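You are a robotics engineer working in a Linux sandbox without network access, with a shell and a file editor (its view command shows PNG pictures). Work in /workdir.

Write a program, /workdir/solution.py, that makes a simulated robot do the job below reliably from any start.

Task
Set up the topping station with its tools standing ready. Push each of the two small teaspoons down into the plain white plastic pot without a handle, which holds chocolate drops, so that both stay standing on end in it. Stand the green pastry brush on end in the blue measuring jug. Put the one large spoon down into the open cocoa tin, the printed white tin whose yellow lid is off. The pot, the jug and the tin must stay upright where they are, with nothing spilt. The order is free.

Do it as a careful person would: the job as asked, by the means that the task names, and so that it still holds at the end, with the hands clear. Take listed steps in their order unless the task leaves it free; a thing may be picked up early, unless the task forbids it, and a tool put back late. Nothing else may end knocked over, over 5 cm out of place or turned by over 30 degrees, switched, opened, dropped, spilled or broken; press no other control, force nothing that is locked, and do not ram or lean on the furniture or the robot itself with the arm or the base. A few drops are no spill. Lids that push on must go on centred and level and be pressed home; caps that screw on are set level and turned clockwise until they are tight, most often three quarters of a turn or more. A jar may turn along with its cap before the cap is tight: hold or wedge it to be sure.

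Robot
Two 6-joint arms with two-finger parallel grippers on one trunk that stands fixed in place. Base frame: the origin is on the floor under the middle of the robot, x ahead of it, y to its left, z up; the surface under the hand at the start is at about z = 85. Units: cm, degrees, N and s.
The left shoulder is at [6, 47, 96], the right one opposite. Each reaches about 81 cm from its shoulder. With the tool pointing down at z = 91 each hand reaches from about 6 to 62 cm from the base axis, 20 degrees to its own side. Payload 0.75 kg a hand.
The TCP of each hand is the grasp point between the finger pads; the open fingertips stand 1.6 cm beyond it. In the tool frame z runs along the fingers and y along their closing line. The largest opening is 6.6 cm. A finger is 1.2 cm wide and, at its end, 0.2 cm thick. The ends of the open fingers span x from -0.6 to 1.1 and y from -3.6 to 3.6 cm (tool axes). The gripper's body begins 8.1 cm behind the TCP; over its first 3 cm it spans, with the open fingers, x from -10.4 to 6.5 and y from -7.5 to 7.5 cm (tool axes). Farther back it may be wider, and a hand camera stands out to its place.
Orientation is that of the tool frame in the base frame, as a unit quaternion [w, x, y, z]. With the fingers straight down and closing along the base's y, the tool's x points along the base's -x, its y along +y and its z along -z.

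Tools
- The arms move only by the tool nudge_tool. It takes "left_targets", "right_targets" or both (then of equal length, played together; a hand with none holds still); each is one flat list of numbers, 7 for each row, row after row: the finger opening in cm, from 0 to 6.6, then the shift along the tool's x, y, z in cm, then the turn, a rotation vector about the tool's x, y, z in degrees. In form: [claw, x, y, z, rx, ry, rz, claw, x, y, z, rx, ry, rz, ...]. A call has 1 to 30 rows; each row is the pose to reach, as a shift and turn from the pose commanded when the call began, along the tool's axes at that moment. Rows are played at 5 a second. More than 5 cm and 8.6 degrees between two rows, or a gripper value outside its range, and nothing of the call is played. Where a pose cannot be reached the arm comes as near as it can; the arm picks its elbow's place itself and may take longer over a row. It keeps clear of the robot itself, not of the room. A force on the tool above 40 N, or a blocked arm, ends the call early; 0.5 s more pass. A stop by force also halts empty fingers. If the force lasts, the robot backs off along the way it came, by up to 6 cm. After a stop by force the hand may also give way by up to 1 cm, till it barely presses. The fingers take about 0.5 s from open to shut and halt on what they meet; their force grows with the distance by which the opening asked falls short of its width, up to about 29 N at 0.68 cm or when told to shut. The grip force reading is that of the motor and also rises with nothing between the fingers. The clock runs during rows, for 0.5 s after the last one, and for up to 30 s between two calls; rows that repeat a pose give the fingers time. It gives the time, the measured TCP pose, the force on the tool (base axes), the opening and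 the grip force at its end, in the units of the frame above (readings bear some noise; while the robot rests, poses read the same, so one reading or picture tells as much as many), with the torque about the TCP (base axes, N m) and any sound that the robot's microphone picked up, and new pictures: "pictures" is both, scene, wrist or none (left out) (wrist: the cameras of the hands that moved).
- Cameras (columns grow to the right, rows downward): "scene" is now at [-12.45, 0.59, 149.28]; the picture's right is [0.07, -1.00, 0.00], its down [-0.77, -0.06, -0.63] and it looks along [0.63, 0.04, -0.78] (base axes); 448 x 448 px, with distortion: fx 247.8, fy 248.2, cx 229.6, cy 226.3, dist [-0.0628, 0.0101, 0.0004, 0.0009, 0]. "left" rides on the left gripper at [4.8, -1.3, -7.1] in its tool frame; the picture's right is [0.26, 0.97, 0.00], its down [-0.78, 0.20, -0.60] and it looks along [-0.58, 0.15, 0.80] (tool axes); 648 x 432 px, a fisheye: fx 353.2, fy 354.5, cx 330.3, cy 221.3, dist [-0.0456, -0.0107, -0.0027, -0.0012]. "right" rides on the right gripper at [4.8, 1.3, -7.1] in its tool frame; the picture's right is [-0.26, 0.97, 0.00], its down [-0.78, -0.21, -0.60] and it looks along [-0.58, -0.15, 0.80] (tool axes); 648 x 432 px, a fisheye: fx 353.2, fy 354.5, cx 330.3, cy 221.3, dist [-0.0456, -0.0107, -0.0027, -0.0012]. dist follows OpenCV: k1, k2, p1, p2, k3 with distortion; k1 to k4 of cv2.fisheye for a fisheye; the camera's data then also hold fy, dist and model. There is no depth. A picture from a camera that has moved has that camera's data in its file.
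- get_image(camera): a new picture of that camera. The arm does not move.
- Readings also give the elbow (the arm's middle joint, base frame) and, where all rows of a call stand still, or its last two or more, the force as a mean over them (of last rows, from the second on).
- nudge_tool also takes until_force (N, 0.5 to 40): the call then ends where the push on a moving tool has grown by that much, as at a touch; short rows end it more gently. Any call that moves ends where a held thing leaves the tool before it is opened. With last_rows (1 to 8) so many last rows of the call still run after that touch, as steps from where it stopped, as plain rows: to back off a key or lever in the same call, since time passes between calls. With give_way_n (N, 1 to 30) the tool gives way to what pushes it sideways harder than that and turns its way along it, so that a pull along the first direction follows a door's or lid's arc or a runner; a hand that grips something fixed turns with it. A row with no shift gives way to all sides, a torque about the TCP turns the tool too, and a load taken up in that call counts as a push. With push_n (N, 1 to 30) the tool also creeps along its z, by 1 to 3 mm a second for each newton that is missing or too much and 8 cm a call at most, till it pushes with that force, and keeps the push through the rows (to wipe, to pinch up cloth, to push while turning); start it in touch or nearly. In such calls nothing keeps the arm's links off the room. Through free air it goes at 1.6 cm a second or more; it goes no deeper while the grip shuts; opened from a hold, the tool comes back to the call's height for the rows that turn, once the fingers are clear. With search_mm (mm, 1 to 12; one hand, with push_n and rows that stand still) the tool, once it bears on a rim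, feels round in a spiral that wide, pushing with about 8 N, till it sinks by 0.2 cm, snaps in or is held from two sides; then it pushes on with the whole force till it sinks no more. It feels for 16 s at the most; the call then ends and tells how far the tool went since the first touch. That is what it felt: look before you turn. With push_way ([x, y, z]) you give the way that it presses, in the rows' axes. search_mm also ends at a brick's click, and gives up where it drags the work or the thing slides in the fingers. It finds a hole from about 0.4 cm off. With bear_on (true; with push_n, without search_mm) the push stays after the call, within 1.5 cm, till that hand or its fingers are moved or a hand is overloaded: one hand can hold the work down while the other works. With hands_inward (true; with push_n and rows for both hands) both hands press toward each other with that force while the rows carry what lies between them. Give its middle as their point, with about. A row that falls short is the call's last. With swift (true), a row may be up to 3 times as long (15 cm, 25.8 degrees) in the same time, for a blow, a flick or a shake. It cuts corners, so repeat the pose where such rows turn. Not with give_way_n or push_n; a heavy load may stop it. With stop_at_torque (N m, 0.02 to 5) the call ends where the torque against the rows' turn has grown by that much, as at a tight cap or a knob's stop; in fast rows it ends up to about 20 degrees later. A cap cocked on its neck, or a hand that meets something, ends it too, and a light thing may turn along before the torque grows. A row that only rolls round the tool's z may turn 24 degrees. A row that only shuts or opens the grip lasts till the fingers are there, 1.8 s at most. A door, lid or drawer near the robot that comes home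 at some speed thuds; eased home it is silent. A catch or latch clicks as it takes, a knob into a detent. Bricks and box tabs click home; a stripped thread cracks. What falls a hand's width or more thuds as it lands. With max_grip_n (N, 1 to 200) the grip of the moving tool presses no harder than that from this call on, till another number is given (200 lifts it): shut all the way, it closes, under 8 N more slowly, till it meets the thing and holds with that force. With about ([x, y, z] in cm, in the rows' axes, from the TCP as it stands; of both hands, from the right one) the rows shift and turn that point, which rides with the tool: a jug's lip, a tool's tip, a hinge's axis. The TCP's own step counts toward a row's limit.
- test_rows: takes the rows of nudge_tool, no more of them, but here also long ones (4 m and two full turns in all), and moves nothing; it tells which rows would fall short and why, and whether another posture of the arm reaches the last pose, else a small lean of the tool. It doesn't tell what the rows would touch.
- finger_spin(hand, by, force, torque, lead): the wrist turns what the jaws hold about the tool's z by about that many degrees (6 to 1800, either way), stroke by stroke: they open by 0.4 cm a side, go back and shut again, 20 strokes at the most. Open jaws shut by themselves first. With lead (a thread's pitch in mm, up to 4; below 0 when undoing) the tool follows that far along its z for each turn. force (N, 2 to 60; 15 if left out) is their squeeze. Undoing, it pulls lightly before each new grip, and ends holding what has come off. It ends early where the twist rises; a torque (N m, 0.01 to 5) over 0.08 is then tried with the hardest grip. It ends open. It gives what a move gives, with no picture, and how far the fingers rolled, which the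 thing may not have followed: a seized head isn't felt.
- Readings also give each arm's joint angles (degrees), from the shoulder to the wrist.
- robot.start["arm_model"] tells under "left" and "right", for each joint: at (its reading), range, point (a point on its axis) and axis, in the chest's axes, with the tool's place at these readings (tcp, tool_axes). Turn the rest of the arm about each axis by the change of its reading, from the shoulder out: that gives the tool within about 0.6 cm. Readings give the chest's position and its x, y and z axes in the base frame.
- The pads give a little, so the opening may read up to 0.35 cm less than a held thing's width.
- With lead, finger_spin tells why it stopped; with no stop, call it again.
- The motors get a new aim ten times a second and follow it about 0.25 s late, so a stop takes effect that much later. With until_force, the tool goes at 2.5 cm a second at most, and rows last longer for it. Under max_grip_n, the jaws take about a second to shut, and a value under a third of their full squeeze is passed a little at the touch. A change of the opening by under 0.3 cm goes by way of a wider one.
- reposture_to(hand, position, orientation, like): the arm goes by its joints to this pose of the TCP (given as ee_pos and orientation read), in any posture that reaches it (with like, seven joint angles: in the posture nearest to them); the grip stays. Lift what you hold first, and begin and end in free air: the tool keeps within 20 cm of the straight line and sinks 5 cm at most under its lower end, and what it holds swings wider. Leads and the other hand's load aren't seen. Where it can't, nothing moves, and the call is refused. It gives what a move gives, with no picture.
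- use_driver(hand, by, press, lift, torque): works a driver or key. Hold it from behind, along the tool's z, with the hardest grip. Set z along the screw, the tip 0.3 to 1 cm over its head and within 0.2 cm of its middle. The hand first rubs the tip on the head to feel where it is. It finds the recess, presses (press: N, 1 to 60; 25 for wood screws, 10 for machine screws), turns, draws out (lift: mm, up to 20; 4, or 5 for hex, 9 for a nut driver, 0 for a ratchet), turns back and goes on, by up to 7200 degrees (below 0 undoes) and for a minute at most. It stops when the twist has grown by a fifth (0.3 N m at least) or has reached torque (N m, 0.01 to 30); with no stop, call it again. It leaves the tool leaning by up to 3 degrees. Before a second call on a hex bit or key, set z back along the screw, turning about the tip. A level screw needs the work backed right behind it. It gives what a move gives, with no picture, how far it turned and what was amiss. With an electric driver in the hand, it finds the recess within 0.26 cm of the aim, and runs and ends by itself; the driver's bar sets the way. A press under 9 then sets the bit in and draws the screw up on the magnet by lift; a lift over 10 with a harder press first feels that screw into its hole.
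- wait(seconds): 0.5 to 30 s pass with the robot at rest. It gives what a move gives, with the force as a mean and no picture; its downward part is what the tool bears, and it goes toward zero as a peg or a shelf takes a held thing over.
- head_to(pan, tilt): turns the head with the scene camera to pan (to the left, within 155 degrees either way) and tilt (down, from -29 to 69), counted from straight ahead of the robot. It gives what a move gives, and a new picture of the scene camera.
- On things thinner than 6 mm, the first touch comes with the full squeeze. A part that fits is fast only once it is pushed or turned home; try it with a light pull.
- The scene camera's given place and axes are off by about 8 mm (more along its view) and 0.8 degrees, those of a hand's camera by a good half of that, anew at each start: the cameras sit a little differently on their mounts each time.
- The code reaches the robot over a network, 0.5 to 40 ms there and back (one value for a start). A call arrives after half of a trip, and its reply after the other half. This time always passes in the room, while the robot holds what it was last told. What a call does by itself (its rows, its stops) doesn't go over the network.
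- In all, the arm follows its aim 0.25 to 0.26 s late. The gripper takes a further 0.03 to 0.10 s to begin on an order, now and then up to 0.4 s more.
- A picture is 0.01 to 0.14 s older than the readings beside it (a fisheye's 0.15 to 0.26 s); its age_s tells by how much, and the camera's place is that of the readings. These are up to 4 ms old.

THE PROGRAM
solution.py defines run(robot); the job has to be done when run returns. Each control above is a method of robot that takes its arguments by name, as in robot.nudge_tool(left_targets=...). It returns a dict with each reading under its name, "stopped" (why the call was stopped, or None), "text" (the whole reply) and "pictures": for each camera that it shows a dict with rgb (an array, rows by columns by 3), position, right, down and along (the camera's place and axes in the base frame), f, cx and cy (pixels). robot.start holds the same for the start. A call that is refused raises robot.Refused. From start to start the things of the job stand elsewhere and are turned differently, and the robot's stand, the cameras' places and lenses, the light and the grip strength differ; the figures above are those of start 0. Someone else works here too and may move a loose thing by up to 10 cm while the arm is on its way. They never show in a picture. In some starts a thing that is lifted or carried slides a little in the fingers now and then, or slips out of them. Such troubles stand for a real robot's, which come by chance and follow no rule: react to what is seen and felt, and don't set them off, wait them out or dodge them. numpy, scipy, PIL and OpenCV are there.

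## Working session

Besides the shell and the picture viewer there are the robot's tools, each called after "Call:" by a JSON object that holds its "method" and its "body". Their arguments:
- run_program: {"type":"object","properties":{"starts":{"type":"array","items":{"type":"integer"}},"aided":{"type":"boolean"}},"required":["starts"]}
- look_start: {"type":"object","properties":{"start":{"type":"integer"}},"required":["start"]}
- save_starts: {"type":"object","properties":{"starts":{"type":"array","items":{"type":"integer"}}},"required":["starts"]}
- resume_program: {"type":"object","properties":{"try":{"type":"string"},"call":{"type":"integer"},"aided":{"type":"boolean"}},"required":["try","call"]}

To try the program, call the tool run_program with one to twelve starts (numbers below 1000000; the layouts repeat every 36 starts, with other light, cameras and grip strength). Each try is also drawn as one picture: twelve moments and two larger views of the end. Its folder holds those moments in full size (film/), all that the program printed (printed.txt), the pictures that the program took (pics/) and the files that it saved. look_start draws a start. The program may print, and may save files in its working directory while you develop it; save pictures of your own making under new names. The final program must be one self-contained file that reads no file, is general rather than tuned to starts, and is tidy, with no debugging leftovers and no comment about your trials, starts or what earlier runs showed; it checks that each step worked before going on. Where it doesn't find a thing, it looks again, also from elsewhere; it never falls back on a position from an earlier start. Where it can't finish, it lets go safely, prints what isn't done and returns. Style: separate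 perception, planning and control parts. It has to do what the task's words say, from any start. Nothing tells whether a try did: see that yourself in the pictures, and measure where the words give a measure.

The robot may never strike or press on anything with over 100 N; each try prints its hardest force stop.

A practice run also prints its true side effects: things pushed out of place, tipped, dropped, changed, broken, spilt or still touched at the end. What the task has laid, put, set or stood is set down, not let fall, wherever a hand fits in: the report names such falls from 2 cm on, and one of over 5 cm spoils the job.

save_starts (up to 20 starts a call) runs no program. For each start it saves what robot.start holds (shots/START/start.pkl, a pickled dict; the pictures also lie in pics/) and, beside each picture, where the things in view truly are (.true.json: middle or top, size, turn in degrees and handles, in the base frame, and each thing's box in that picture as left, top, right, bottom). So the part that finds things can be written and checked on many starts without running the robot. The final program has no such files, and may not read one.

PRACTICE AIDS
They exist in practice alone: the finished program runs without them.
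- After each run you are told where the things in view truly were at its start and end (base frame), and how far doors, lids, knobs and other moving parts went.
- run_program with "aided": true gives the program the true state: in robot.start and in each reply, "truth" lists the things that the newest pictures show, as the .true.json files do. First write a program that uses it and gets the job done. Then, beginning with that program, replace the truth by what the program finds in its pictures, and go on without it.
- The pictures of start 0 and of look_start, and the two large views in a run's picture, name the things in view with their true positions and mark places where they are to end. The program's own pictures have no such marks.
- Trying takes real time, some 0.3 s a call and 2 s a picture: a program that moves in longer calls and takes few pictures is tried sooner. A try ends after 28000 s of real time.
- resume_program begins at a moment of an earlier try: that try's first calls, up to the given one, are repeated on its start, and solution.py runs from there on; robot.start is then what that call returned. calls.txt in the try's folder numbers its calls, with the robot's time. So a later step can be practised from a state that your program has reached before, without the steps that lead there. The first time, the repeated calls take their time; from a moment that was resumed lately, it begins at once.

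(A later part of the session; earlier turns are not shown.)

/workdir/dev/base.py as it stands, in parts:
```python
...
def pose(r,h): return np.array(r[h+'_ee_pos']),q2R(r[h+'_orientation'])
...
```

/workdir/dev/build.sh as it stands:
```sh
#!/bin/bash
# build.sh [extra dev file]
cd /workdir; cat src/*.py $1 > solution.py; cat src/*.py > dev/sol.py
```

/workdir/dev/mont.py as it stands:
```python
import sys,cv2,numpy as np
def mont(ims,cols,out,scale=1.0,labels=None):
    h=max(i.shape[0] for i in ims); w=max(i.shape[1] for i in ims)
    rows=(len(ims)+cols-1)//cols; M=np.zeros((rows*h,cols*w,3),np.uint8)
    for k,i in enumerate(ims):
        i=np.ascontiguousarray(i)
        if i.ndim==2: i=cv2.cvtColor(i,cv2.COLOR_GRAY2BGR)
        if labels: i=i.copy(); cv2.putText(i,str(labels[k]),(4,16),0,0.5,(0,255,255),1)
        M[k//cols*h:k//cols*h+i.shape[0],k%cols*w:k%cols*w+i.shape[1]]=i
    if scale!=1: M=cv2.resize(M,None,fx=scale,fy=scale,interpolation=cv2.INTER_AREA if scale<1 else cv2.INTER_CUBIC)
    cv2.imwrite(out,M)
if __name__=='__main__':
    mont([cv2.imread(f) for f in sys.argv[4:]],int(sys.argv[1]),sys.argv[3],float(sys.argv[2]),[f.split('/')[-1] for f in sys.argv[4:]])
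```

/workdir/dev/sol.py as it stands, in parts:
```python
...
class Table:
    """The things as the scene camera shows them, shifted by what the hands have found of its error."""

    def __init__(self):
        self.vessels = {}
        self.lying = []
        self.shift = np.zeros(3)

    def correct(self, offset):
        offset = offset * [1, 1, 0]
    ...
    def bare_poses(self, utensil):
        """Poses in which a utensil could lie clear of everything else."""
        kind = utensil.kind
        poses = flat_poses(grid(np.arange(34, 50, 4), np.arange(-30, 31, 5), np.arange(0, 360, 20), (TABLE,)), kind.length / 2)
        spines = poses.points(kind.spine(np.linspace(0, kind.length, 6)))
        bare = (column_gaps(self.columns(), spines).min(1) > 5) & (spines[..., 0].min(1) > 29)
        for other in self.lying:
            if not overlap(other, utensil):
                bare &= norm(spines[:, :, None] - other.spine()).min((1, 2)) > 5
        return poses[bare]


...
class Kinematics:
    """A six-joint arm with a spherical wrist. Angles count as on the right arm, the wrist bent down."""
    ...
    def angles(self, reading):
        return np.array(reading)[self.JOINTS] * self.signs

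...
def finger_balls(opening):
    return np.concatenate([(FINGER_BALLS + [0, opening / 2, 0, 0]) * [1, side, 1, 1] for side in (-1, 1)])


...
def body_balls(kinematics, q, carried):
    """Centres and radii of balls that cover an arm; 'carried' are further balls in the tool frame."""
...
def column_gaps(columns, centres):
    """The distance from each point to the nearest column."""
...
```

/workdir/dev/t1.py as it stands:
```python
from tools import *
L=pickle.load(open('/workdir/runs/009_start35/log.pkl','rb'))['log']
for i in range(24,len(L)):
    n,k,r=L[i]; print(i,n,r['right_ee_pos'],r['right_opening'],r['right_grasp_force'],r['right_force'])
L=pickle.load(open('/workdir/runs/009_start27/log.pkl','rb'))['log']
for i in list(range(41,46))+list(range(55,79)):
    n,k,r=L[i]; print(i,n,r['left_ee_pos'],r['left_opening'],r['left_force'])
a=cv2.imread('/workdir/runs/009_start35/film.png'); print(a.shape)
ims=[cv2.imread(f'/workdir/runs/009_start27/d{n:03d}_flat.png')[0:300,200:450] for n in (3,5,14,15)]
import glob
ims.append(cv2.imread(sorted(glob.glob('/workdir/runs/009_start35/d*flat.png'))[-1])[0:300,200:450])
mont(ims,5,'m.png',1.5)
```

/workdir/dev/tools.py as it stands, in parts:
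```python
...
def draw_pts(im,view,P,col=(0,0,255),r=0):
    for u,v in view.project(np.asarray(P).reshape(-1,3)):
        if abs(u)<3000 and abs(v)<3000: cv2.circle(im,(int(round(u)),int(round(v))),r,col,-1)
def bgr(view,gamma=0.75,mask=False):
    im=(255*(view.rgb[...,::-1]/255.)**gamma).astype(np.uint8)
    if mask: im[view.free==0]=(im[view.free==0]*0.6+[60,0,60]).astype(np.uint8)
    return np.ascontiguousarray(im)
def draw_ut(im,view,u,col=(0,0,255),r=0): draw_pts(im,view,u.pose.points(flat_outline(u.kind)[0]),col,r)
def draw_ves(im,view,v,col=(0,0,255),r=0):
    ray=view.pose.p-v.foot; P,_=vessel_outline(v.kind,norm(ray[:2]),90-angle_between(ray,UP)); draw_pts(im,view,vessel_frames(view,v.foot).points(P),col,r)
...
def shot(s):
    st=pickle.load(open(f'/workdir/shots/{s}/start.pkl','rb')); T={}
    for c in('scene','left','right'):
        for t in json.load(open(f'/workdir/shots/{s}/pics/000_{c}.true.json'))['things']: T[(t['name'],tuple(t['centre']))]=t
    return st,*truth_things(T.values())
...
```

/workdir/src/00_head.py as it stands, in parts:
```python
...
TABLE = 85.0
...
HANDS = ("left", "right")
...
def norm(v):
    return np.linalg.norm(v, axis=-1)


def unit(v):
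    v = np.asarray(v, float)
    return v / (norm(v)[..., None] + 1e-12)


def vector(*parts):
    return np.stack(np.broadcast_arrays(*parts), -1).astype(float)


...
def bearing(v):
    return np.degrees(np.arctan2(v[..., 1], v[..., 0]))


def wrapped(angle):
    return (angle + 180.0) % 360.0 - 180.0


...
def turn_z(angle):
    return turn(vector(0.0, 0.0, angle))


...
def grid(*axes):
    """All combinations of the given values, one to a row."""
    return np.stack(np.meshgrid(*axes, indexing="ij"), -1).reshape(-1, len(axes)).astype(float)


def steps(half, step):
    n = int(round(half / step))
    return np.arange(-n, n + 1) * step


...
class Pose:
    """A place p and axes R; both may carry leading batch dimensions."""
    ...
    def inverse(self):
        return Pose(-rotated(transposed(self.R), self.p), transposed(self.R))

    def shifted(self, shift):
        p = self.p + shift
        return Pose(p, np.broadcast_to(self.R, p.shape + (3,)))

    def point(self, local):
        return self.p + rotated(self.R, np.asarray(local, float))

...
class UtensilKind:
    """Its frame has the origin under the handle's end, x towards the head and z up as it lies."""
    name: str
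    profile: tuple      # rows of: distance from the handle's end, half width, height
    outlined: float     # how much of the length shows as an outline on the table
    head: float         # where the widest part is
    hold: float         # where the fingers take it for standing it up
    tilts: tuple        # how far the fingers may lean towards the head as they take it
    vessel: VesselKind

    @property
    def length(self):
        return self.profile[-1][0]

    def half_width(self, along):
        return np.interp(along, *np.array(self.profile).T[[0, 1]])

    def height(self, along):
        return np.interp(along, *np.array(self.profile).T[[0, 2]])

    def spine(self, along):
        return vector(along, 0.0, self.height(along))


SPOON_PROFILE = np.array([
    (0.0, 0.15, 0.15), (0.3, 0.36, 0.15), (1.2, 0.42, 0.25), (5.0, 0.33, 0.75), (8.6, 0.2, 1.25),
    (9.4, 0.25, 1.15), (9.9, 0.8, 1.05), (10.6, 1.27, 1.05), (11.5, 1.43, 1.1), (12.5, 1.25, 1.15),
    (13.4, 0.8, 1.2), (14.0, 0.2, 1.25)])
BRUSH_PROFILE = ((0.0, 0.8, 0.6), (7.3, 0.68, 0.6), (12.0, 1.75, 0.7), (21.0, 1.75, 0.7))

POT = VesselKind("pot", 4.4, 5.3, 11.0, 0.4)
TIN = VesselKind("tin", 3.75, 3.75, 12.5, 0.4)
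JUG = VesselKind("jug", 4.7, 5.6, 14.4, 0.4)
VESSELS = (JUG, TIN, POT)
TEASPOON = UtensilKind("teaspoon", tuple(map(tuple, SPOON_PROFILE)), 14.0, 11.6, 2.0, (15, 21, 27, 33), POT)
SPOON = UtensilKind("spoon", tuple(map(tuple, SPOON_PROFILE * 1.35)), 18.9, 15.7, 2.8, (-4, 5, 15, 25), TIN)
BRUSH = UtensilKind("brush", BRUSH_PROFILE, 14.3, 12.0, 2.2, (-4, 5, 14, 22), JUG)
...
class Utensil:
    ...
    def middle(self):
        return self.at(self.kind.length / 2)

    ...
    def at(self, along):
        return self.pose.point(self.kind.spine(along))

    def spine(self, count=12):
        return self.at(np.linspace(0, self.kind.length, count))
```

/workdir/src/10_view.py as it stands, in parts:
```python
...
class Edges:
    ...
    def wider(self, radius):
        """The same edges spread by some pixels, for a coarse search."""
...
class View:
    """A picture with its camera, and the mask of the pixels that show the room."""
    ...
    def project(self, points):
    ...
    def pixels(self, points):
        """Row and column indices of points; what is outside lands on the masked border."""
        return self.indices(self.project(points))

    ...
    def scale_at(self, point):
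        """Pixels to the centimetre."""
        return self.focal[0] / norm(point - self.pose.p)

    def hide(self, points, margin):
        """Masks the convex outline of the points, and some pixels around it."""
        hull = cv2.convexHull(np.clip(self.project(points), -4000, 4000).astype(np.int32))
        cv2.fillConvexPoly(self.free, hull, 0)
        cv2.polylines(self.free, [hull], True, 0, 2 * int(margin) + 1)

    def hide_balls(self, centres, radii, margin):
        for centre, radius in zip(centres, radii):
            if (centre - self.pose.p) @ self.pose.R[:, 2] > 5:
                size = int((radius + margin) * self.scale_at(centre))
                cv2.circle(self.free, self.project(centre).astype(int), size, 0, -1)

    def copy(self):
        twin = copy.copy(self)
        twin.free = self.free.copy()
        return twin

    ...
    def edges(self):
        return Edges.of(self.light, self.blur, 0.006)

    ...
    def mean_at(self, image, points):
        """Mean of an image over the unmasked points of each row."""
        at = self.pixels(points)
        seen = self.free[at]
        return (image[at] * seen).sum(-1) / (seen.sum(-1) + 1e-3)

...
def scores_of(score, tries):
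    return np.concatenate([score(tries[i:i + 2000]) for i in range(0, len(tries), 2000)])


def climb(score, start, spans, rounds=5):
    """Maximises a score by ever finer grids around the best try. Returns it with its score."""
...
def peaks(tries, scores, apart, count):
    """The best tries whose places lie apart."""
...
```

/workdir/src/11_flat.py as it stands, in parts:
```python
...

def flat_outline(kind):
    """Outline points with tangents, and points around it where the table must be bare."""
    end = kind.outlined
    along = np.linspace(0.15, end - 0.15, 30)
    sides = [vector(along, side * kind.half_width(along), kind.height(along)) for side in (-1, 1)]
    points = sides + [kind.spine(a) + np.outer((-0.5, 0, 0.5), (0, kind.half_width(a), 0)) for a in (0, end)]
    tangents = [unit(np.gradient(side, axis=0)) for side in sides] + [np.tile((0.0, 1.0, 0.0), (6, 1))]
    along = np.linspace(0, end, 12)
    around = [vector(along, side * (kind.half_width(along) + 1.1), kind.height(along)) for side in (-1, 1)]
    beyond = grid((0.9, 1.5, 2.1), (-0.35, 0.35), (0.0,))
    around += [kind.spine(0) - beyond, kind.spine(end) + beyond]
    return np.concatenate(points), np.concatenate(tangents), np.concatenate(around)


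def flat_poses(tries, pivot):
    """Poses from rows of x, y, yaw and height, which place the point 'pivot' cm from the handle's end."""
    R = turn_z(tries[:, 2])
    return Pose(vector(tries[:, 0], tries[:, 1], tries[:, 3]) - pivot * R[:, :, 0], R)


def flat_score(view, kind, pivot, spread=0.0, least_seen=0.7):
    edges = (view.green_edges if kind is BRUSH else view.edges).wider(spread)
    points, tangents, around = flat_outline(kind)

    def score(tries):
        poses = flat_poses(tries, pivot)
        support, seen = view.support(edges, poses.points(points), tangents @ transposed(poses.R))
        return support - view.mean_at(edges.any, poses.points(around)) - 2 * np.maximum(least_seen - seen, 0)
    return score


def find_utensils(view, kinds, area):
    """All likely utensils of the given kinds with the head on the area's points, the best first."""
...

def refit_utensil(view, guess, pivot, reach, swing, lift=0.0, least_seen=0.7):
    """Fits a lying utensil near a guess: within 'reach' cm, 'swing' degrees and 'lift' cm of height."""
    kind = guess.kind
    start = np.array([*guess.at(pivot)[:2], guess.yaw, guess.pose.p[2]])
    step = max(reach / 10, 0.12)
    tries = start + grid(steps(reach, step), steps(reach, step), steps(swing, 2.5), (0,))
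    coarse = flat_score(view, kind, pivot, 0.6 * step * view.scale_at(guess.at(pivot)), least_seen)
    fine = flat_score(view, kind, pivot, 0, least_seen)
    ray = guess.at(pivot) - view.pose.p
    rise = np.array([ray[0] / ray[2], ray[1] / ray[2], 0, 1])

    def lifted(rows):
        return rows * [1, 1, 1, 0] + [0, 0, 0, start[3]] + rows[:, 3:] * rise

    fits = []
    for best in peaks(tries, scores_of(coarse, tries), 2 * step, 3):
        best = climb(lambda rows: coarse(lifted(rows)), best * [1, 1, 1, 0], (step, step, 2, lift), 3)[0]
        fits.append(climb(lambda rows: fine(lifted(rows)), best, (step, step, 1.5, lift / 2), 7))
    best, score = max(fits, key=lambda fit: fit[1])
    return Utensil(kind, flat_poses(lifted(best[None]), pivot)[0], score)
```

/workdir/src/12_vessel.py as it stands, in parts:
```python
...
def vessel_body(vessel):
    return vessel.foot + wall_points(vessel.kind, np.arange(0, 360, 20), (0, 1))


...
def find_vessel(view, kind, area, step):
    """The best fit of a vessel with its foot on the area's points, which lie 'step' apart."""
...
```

View /workdir/dev/m.png

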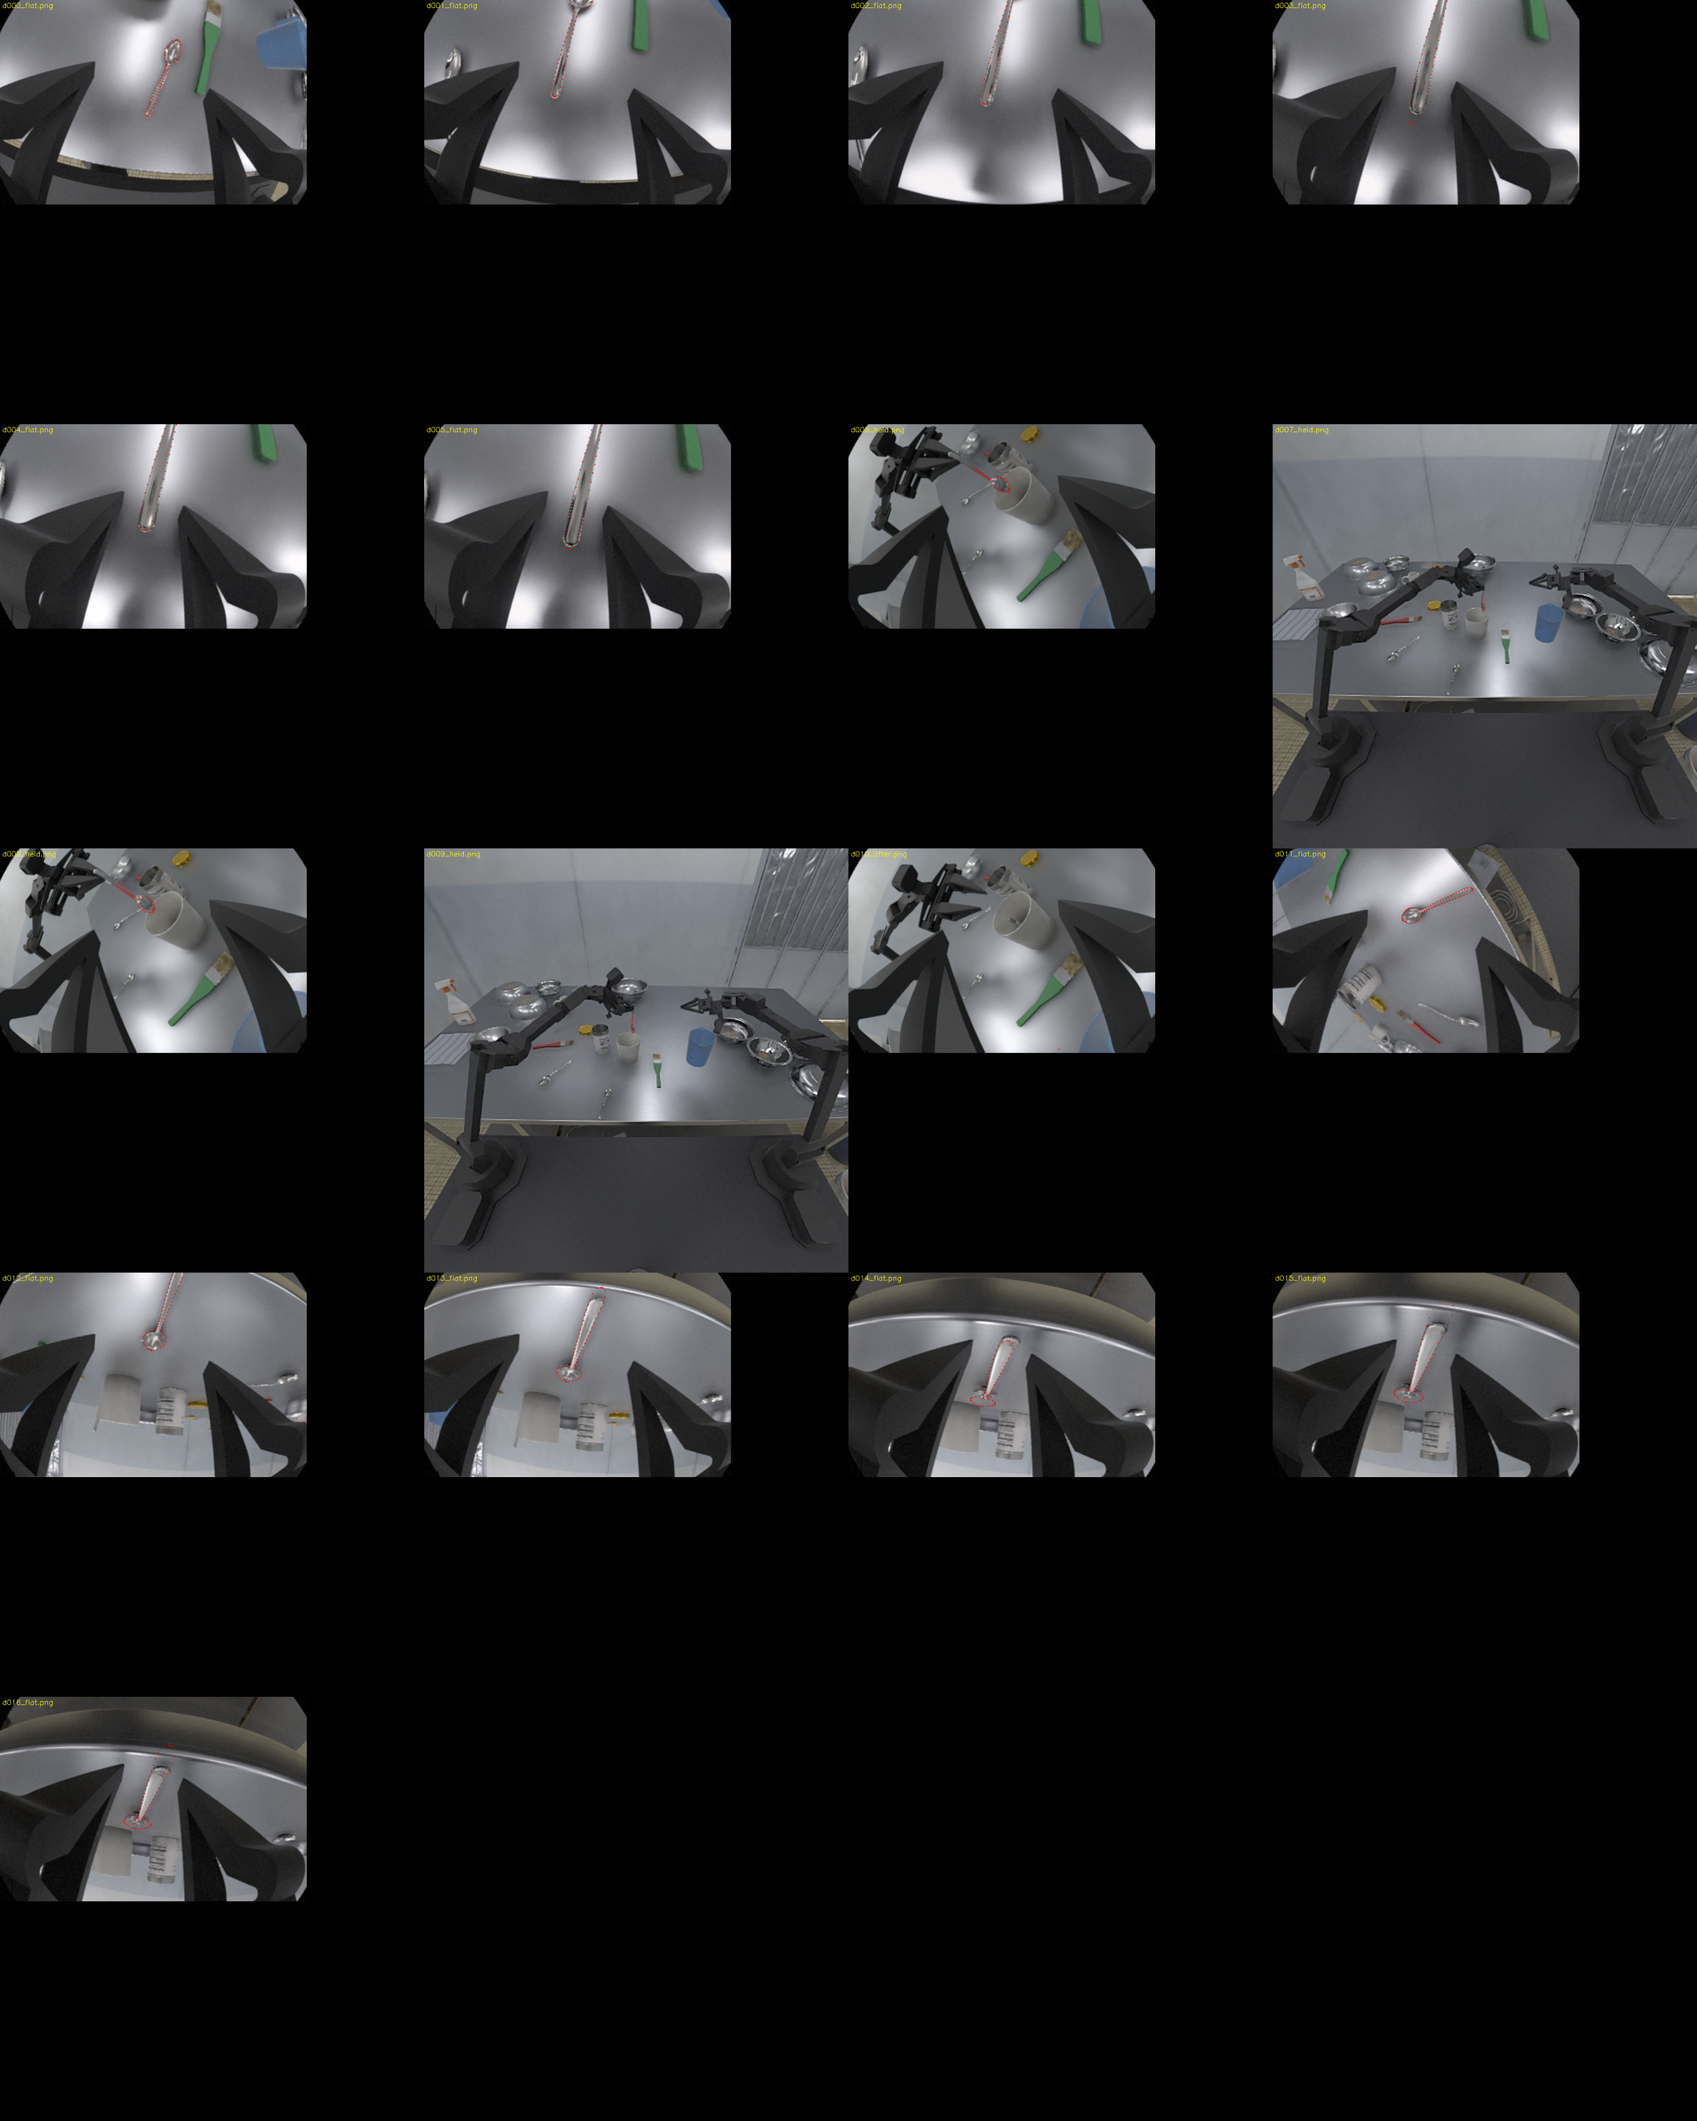

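View /workdir/runs/009_start35/film.png

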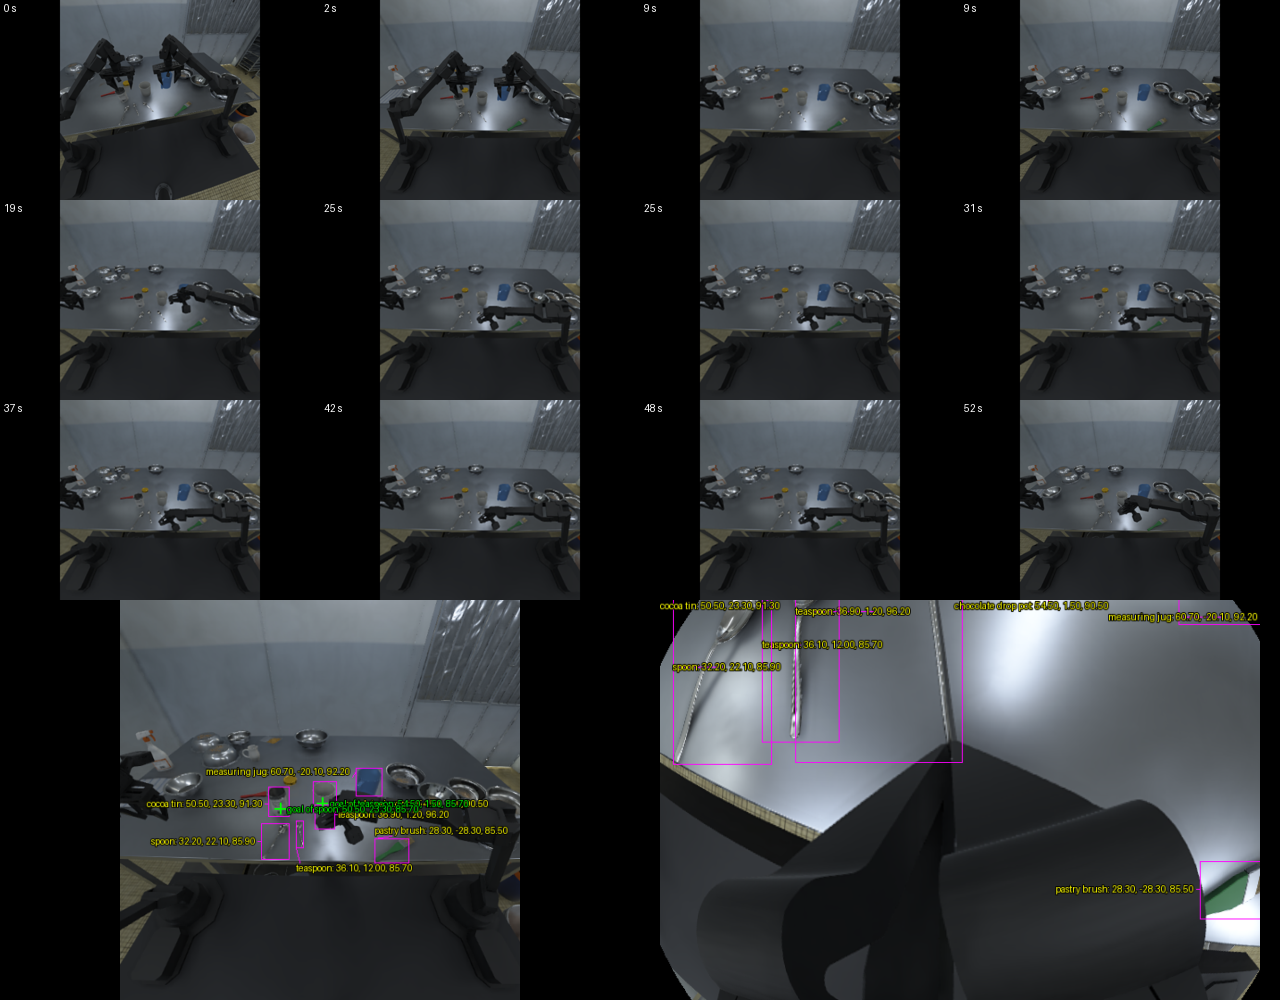

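```bash
cd /workdir/dev; rm -f m.png; sed -i "s/n,k,r=L\[i\]; print(i,n,r\['right_ee_pos'\]/n,k,r=L[i]; n=='nudge_tool' and i>32 and print(i,r['right_ee_pos']/; s/n,k,r=L\[i\]; print(i,n,r\['left_ee_pos'\]/n,k,r=L[i]; n=='nudge_tool' and print(i,r['left_ee_pos']/" t1.py; python t1.py
```

```text
33 [31.59, -1.67, 86.6] 3.33 0.0 [-3.2, -1.1, 14.1]
35 [31.34, -1.36, 86.57] 0.78 25.4 [-3.8, -2.8, 8.8]
36 [31.44, -1.46, 97.4] 0.13 25.1 [-0.7, -1.3, -9.6]
41 [33.29, -0.32, 86.45] 3.32 [-3.4, 2.8, 11.9]
43 [33.28, -0.52, 86.37] 0.78 [-1.4, 2.5, 7.9]
44 [33.35, -0.5, 97.21] 0.77 [-0.7, 1.5, -9.9]
45 [33.36, -0.51, 97.35] 0.77 [-0.3, -1.4, -7.8]
55 [57.39, 4.26, 113.55] 0.77 [26.0, -17.8, 7.4]
56 [57.48, 4.39, 104.77] 0.77 [3.8, -2.0, 5.8]
57 [57.36, 4.29, 104.38] 0.77 [4.6, -2.6, 5.2]
58 [57.31, 4.2, 104.14] 0.77 [3.5, -1.6, 5.5]
59 [57.32, 4.17, 103.89] 0.77 [3.8, -1.1, 5.2]
60 [57.21, 4.2, 103.39] 0.77 [4.5, -1.6, 6.3]
61 [57.25, 4.2, 103.16] 0.77 [4.2, -1.4, 6.8]
62 [57.29, 4.15, 102.82] 0.77 [3.9, -0.6, 6.6]
63 [57.24, 4.15, 102.45] 0.77 [4.4, -1.9, 4.9]
64 [57.2, 4.16, 102.09] 0.77 [3.9, -0.4, 5.9]
65 [57.18, 4.19, 101.72] 0.77 [4.1, -1.2, 6.6]
66 [57.19, 4.17, 101.31] 0.77 [3.8, -2.3, 5.0]
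67 [57.16, 4.16, 100.94] 0.77 [0.3, 0.8, 6.2]
68 [57.21, 4.14, 100.71] 0.77 [3.5, -1.1, 6.5]
69 [57.19, 4.16, 100.36] 0.77 [3.2, -2.1, 5.8]
70 [57.17, 4.18, 100.12] 0.77 [3.1, -2.2, 4.8]
71 [57.18, 4.11, 99.75] 0.77 [2.6, 0.4, 5.6]
72 [57.19, 4.12, 99.43] 0.77 [3.3, -0.4, 5.4]
73 [57.17, 4.12, 99.12] 0.78 [2.5, -0.3, 6.4]
74 [57.18, 4.12, 98.95] 0.78 [3.3, -0.6, 5.7]
75 [57.2, 4.11, 98.9] 0.77 [3.8, -1.4, 7.2]
76 [57.22, 4.13, 98.34] 2.97 [1.8, -1.6, 5.3]
77 [57.05, 4.11, 106.36] 2.97 [0.0, -0.7, -9.1]
(1000, 1280, 3)
```

View /workdir/dev/m.png

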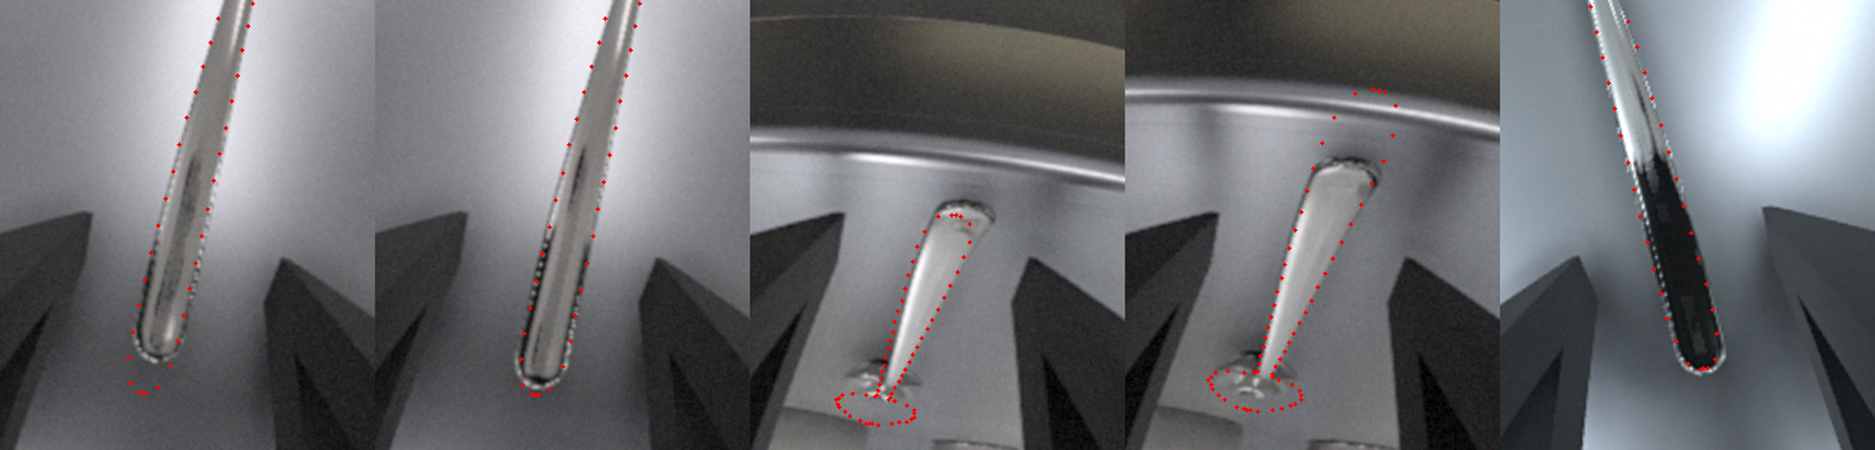

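```bash
cd /workdir; python - <<'EOF'
p='/workdir/src/00_head.py'; s=open(p).read()
s=s.replace("""    (0.0, 0.15, 0.15), (0.3, 0.36, 0.15), (1.2, 0.42, 0.25), (5.0, 0.33, 0.75), (8.6, 0.2, 1.25),
    (9.4, 0.25, 1.15),""","""    (0.0, 0.0, 0.15), (0.03, 0.16, 0.15), (0.12, 0.3, 0.15), (0.26, 0.41, 0.15), (0.45, 0.45, 0.15),
    (2.0, 0.41, 0.33), (5.0, 0.3, 0.75), (7.0, 0.22, 1.05), (8.6, 0.19, 1.25),
    (9.4, 0.25, 1.15),""")
s=s.replace("""BRUSH_PROFILE = ((0.0, 0.8, 0.6), (7.3, 0.68, 0.6), (12.0, 1.75, 0.7), (21.0, 1.75, 0.7))""",
"""BRUSH_PROFILE = (
    (0.0, 0.0, 0.6), (0.01, 0.3, 0.6), (0.04, 0.55, 0.6), (0.15, 0.72, 0.6), (0.45, 0.8, 0.6),
    (7.3, 0.68, 0.6), (12.0, 1.75, 0.7), (21.0, 1.75, 0.7))""")
s=s.replace("# rows of: distance from the handle's end, half width, height","# rows of distance from the handle's end, half width, height; five round the end")
open(p,'w').write(s)

p='/workdir/src/11_flat.py'; s=open(p).read()
a=s.index("def flat_outline"); b=s.index("def flat_poses")
s=s[:a]+'''def flat_outline(kind, close=False):
    """Outline points with tangents, and points around them where the table must be bare.

    With 'close', only the handle's end is taken, as seen from just above it.
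    """
    end, count, gap = (0.45 * kind.length, 9, 0.7) if close else (kind.outlined, 28, 1.1)
    half = np.r_[np.array(kind.profile)[1:5, 0], np.linspace(0.9, end - 0.15, count)]
    along, side = np.r_[half[::-1], 0, half], np.r_[-np.ones_like(half), 0, np.ones_like(half)]
    points = vector(along, side * kind.half_width(along), kind.height(along))
    tangents = unit(np.gradient(points, axis=0))
    along = np.linspace(0, end, count // 2 + 2)
    beyond = grid(gap * np.array([0.7, 1.1, 1.5]), (-0.3, 0.3), (0,))
    around = [vector(along, side * (kind.half_width(along) + gap), kind.height(along)) for side in (-1, 1)]
    around += [kind.spine(0) - beyond]
    if not close:
        across = np.outer((-0.6, -0.2, 0.2, 0.6), (0, 1, 0))
        points = np.concatenate([points, kind.spine(end) + across * kind.half_width(end)])
        tangents = np.concatenate([tangents, unit(across)])
        around += [kind.spine(end) + beyond]
    return points, tangents, np.concatenate(around)


'''+s[b:]
s=s.replace("def flat_score(view, kind, pivot, spread=0.0, least_seen=0.7):","def flat_score(view, kind, pivot, spread=0.0, close=False):")
s=s.replace("points, tangents, around = flat_outline(kind)","points, tangents, around = flat_outline(kind, close)")
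s=s.replace("2 * np.maximum(least_seen - seen, 0)","2 * np.maximum((0.3 if close else 0.7) - seen, 0)")
a=s.index("def refit_utensil")
s=s[:a]+'''def refit_handle(view, guess, pivot, reach):
    """Fits the handle of a lying utensil in a close view, within 'reach' cm of a guess."""
    kind = guess.kind
    start = np.array([*guess.at(pivot)[:2], guess.yaw, guess.pose.p[2]])
    step = reach / 12

    def scoring(spread):
        score = flat_score(view, kind, pivot, spread * view.scale_at(guess.at(pivot)), close=True)
        return lambda rows: score(rows) - 0.03 * (norm(rows[:, :2] - start[:2]) / reach) ** 2

    coarse, fine = scoring(0.6 * step), scoring(0.04)
    tries = start + grid(steps(reach, step), steps(reach, step), steps(9, 3), (0,))
    starts = [climb(coarse, best, (step, step, 2, 0), 3)[0] for best in peaks(tries, scores_of(coarse, tries), 2 * step, 4)]
    best, score = max((climb(fine, best, (step, step, 1.5, 0)) for best in starts), key=lambda fit: fit[1])
    return Utensil(kind, flat_poses(best[None], pivot)[0], score)
'''
open(p,'w').write(s)
EOF
cat > src/14_table.py <<'EOF'


# ======================================================================================
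# Perception: what is on the table
# ======================================================================================

def table_area(xs, ys, step):
    return grid(np.arange(*xs, step), np.arange(*ys, step), (TABLE,))


def area_around(point, reach, step):
    return grid(point[0] + steps(reach, step), point[1] + steps(reach, step), (TABLE,))


def find_front_edge(view):
    """A frame on the table's front edge, with x towards the table's middle."""
    line = vector(0, np.linspace(-45, 45, 46), 0)

    def frames(rows):
        return Pose(vector(rows[:, 0], 0, TABLE), turn_z(rows[:, 1]))

    def score(rows):
        edge = frames(rows)
        support = view.support(view.edges.wider(1), edge.points(line), edge.R[:, None, :, 1])[0]
        grey, busy = ([view.mean_at(image, edge.points(line + (x, 0, 0))) for x in (1.8, -1.8)]
                      for image in (view.grey, view.edges.any))
        return support + np.clip(grey[0] - grey[1], -0.5, 0.5) - busy[0]

    tries = grid(np.arange(12, 38, 0.3), steps(20, 0.5))
    return frames(tries[[np.argmax(scores_of(score, tries))]])[0]


class Table:
    """The things as the scene camera shows them, shifted by what the hands have found of its error."""
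    SURE_VESSEL = 0.25

    def __init__(self):
        self.vessels = {}
        self.lying = []
        self.edge = None
        self.shift = np.zeros(3)

    def correct(self, offset):
        offset = offset * [1, 1, 0]
        self.shift = self.shift + offset
        self.edge = self.edge.shifted(offset)
        self.vessels = {kind: replace(one, foot=one.foot + offset) for kind, one in self.vessels.items()}
        self.lying = [replace(one, pose=one.pose.shifted(offset)) for one in self.lying]

    def inside(self, points):
        """How far points lie behind the table's front edge."""
        return self.edge.inverse().point(points)[..., 0]

    def columns(self):
        columns = [cover(vessel) for vessel in self.vessels.values() for cover in (vessel_columns, leaning_columns)]
        return np.concatenate([np.zeros((0, 5)), *columns])

    def seek_vessel(self, view, kind, area):
        for other in self.vessels.values():
            if other.kind is not kind:
                area = area[norm(area - other.foot) > kind.foot_radius + other.kind.foot_radius]
        return find_vessel(view, kind, area[self.inside(area) > 3], 1.0)

    def note_vessels(self, view):
        """Adds the vessels that the view shows, and follows known ones. Tells whether one was moved."""
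        moved = False
        for kind in VESSELS:
            known = self.vessels.get(kind)
            if known is None:
                found = self.seek_vessel(view, kind, table_area((30, 86), (-64, 56), 1.0))
                if found.score > self.SURE_VESSEL:
                    self.vessels[kind] = found
                continue
            here = find_vessel(view, kind, area_around(known.foot, 1, 1.0), 1.0)
            found = here if here.score > 0.8 * known.score else self.seek_vessel(view, kind, area_around(known.foot, 12, 1.0))
            shown = view.free[view.pixels(vessel_body(known))].mean()
            if shown > 0.6 and found.score > max(self.SURE_VESSEL, 0.7 * known.score) and norm(found.foot - known.foot) > 0.8:
                self.vessels[kind] = replace(found, holds=known.holds)
                moved = True
        return moved

    def utensils_in(self, view, kinds, area):
        """The utensils of the given kinds that lie with their heads in the area, the surest first."""
        view = view.copy()
        margin = 2.5 if view.fisheye else 0.6
        for vessel in self.vessels.values():
            view.hide(vessel_body(vessel), margin * view.scale_at(vessel.mouth))
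        if not view.fisheye:
            view.hide(self.edge.points(grid((0.7, -12), np.linspace(-75, 75, 9), (0,))), 0)
        area = area[self.inside(area) > -margin]
        groups = [[kind for kind in (TEASPOON, SPOON)] if set(kinds) - {BRUSH} else [], [BRUSH] if BRUSH in kinds else []]
        found = [one for group in groups if group for one in find_utensils(view, group, area)]
        return sorted((one for one in found if self.inside(one.middle) > -margin), key=lambda one: -one.score)

    def bare_poses(self, kind, but=None):
        """Poses in which a utensil could lie clear of everything else."""
        rows = grid(np.arange(30, 50, 4), np.arange(-30, 31, 5), np.arange(0, 360, 20), (TABLE,))
        poses = flat_poses(rows, kind.length / 2)
        spines = poses.points(kind.spine(np.linspace(0, kind.length, 6)))
        bare = (column_gaps(self.columns(), spines).min(1) > 5) & (self.inside(spines).min(1) > 5)
        for other in self.lying:
            if other is not but:
                bare &= norm(spines[:, :, None] - other.spine()).min((1, 2)) > 4.5
        return poses[bare]
EOF
cat > dev/t_scene.py <<'EOF'
from tools import *
ims=[]
for s in map(int,sys.argv[1:]):
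    st,U,V=shot(s); t0=time.time(); view=View(st['pictures']['scene'],2); out=f'{s:2d}'
    for h in HANDS:
        K=Kinematics(st['arm_model'][h],np.array(st['chest position'])); view.hide_balls(*body_balls(K,K.angles(st[h+'_joint angles']),finger_balls(6.6)),2.0)
    T=Table(); T.edge=find_front_edge(view); out+=f' e{T.edge.p[0]:.0f}/{bearing(T.edge.R[:,0]):.0f}'; T.note_vessels(view)
    for k in VESSELS:
        shown=view.free[view.pixels(vessel_body(V[k]))].mean(); v=T.vessels.get(k)
        if v is None: out+=f' {k.name[0]}-none({shown:.1f})'; continue
        e=v.foot-V[k].foot; out+=f' {k.name[0]}{v.score:.2f}'+(f'!!({shown:.1f})' if norm(e)>4.5 else '')
        if k is JUG and min(abs(wrapped(np.array(v.handle_bearings)-V[k].handle_bearings[0])))>15: out+='hBAD'
    t1=time.time(); out+=' |'; F=T.utensils_in(view,(TEASPOON,SPOON,BRUSH),table_area((17,66),(-60,60),0.5)); got=set()
    im=bgr(view,mask=True); draw_pts(im,view,T.edge.points(vector(0,np.arange(-50,50.),0)),(0,255,255))
    for v in T.vessels.values(): draw_ves(im,view,v)
    for u in F[:7]:
        m=min(U,key=lambda t:norm(t.middle-u.middle)); ok=m.kind is u.kind and norm(m.middle-u.middle)<4 and abs(wrapped(m.yaw-u.yaw))<10
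        out+=f' {u.kind.name[0]}{u.score:.2f}'+('' if ok else f'X({u.middle[0]:.0f},{u.middle[1]:.0f})'); draw_ut(im,view,u,(0,255,0) if ok else (0,0,255))
        if ok: got.add(id(m))
    for m in U:
        if id(m) not in got: out+=f' MISS-{m.kind.name[0]}({view.free[view.pixels(m.spine())].mean():.1f})'
    print(out,f'| {time.time()-t0:.0f}s',flush=True)
    c=view.project(np.array([48,0,85])).astype(int); x0=max(c[0]-330,0); y0=max(c[1]-150,0); cv2.imwrite(f'/tmp/sc{s}.png',im[y0:y0+330,x0:x0+660])
EOF
dev/build.sh; cd dev; (python t_scene.py $(seq 0 17) > o1.txt &  python t_scene.py $(seq 18 35) > o2.txt; wait; cat o1.txt o2.txt)
```

```text
 0 e25/-0 j0.55 t0.64 p0.38!!(1.0) | t0.45 t0.41 s0.32 b0.26X(28,-27) t0.23X(66,-11) MISS-b(1.0) | 5s
 1 e23/-0 j0.41 t0.57 p0.53 | t0.43 t0.40 s0.39 b0.29 t0.16X(55,31) | 5s
 2 e29/0 j0.69 t0.41!!(0.7) p0.44 | t0.63 b0.57 t0.39 s0.30 t0.24X(43,-23) t0.20X(63,46) t0.17X(53,33) | 5s
 3 e23/0 j0.80 t0.60 p0.48 | t0.50 t0.45 b0.41 s0.38 | 5s
 4 e23/0 j0.62 t0.40!!(0.4) p0.54 | b0.66 t0.47 s0.37 t0.24X(29,-7) t0.19X(31,-10) t0.17 | 5s
 5 e28/1 j0.67 t0.44!!(0.2) p0.38 | b0.54 t0.46 s0.27 t0.27 t0.24X(63,54) s0.20X(40,-13) t0.20X(62,-56) | 5s
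 6 e23/0 j0.70 t0.58 p0.44 | t0.56 t0.41 s0.36 b0.26 t0.16X(54,41) | 5s
 7 e23/-1 j-none(0.0) t0.69 p0.34!!(0.8) | t0.60 t0.46 b0.40 s0.35 t0.24X(30,-40) b0.21 b0.16 | 5s
 8 e23/0 j0.75 t0.44!!(0.3) p0.40 | t0.35 b0.34 s0.26 t0.26 t0.16X(60,39) t0.16X(32,-9) | 4s
 9 e23/0 j-none(0.0) t0.33 p0.45 | b0.59 t0.42 s0.39 t0.32 s0.21X(64,41) s0.16X(44,-16) | 4s
10 e22/-0 j-none(0.1) t0.26!!(0.4) p0.58 | b0.65 t0.63 t0.48 s0.44 t0.27X(58,39) t0.19X(57,11) | 4s
11 e24/0 j0.50 t0.54 p0.48 | b0.70 t0.41 s0.39 t0.37 s0.28X(61,54) s0.21X(57,44) | 4s
12 e27/0 j-none(0.2) t-none(0.0) p0.54 | t0.43 t0.39 s0.28 b0.22X(37,-37) t0.15X(35,-27) MISS-b(1.0) | 4s
13 e28/2 j-none(0.1) t0.55 p0.43 | t0.57 s0.40 t0.40 s0.32X(36,-46) b0.31 t0.25X(64,24) | 5s
14 e29/0 j0.64 t0.37!!(0.3) p0.49 | t0.48 b0.43 s0.41 t0.39 t0.20X(32,-16) s0.16X(60,13) | 4s
15 e29/-1 j-none(0.0) t-none(0.0) p0.28!!(0.5) | s0.41 b0.40 t0.34 t0.34 s0.22X(30,-18) | 4s
16 e23/0 j-none(0.1) t0.51 p0.42 | b0.60 t0.53 t0.46 s0.35 | 5s
17 e23/0 j0.57 t0.57 p0.46!!(1.0) | t0.44 t0.41 s0.38 b0.27X(27,-42) s0.25X(27,-36) MISS-b(1.0) | 4s
18 e23/0 j0.61 t0.50 p0.57 | b0.56 t0.49 s0.43 t0.36 t0.30X(27,-5) t0.22X(59,54) t0.19X(30,-5) | 6s
19 e23/0 j0.57 t0.64 p0.44 | b0.53 t0.49 s0.47 t0.45 s0.22X(61,20) s0.21X(29,-25) | 5s
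20 e23/0 j0.76 t0.62 p0.42 | t0.53 t0.42 s0.41 b0.30X(36,-44) s0.24X(61,27) t0.24X(69,-11) b0.15 | 5s
21 e23/0 j0.26 t0.53 p0.42 | t0.61 t0.53 s0.38 b0.33 s0.26X(37,-25) s0.18X(60,39) s0.18X(30,1) | 5s
22 e23/0 j0.63 t0.53 p0.42 | b0.61 t0.38 t0.38 s0.24 | 5s
23 e23/-1 j0.68 t0.61 p0.34!!(0.2) | b0.43 s0.43 t0.38 t0.33X(64,-11) t0.32 t0.20X(66,38) t0.18X(28,-25) | 5s
24 e22/0 j0.56!!(0.8) t0.44 p0.39 | b0.48 t0.47 s0.37 t0.29 | 5s
25 e23/-1 j0.67 t0.64 p0.47 | t0.45 t0.42 s0.39 b0.31 t0.26X(64,44) t0.16X(39,-53) | 5s
26 e23/0 j-none(0.1) t0.62 p0.46 | t0.47 t0.34 s0.32 b0.28 s0.17X(60,24) | 5s
27 e25/0 j0.78 t0.50!!(0.1) p0.54 | b0.59 s0.46 t0.43 t0.39 | 3s
28 e24/1 j0.78 t0.49 p0.45 | b0.62 t0.61 s0.48 t0.45 s0.22X(31,-18) t0.16X(59,44) | 4s
29 e29/0 j-none(0.0) t0.56 p0.33 | t0.64 t0.40 b0.32 s0.30 t0.22X(63,-58) t0.18X(36,-38) t0.16X(68,34) | 4s
30 e24/0 j-none(0.0) t0.53 p0.31 | b0.51 s0.36 t0.36 t0.23 t0.20X(44,-28) s0.20X(45,-22) | 4s
31 e24/0 j0.38 t0.56 p0.45 | t0.59 s0.40 t0.33 b0.28 t0.22X(60,34) | 4s
32 e24/-1 j-none(0.3) t0.50 p0.43 | t0.46 t0.43 s0.42 b0.32 s0.24X(61,28) s0.15X(35,-37) | 4s
33 e23/0 j-none(0.5) t0.64 p0.46 | t0.66 t0.56 s0.48 b0.28X(31,-45) t0.20X(61,32) b0.16 | 4s
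34 e24/0 j0.66 t0.46!!(0.2) p0.49 | b0.58 t0.46 t0.40 s0.39 s0.17X(57,10) t0.16X(66,49) | 5s
35 e22/0 j-none(0.1) t0.35 p0.40 | b0.47 t0.45 t0.39 t0.33X(59,40) s0.31 t0.27X(53,-56) s0.15X(29,9) | 4s
```

```bash
cd /workdir/dev; rm -f m.png; cat > t1.py <<'EOF'
from tools import *
ims=[];lab=[]
for s in (0,12,17,1,6,20,33,26,4,11,10,22):
    st,U,V=shot(s); b=[u for u in U if u.kind is BRUSH][0]; view=View(st['pictures']['scene'],2)
    # rectified strip along the true brush
    P=b.pose.points(vector(*np.meshgrid(np.arange(-5,26,0.07),np.arange(-4,4,0.07)),0.6)); uv=view.project(P).astype(np.float32)
    im=cv2.remap(bgr(view),uv[...,0],uv[...,1],1); g=cv2.remap((view.green*255).astype(np.uint8),uv[...,0],uv[...,1],1)
    for x in (0,7,14,21): cv2.line(im,(int((x+5)/.07),0),(int((x+5)/.07),12),(0,0,255))
    ims.append(im); lab.append(s)
mont(ims,4,'m.png',1,lab)
EOF
python t1.py
```

```text
(no output)
```

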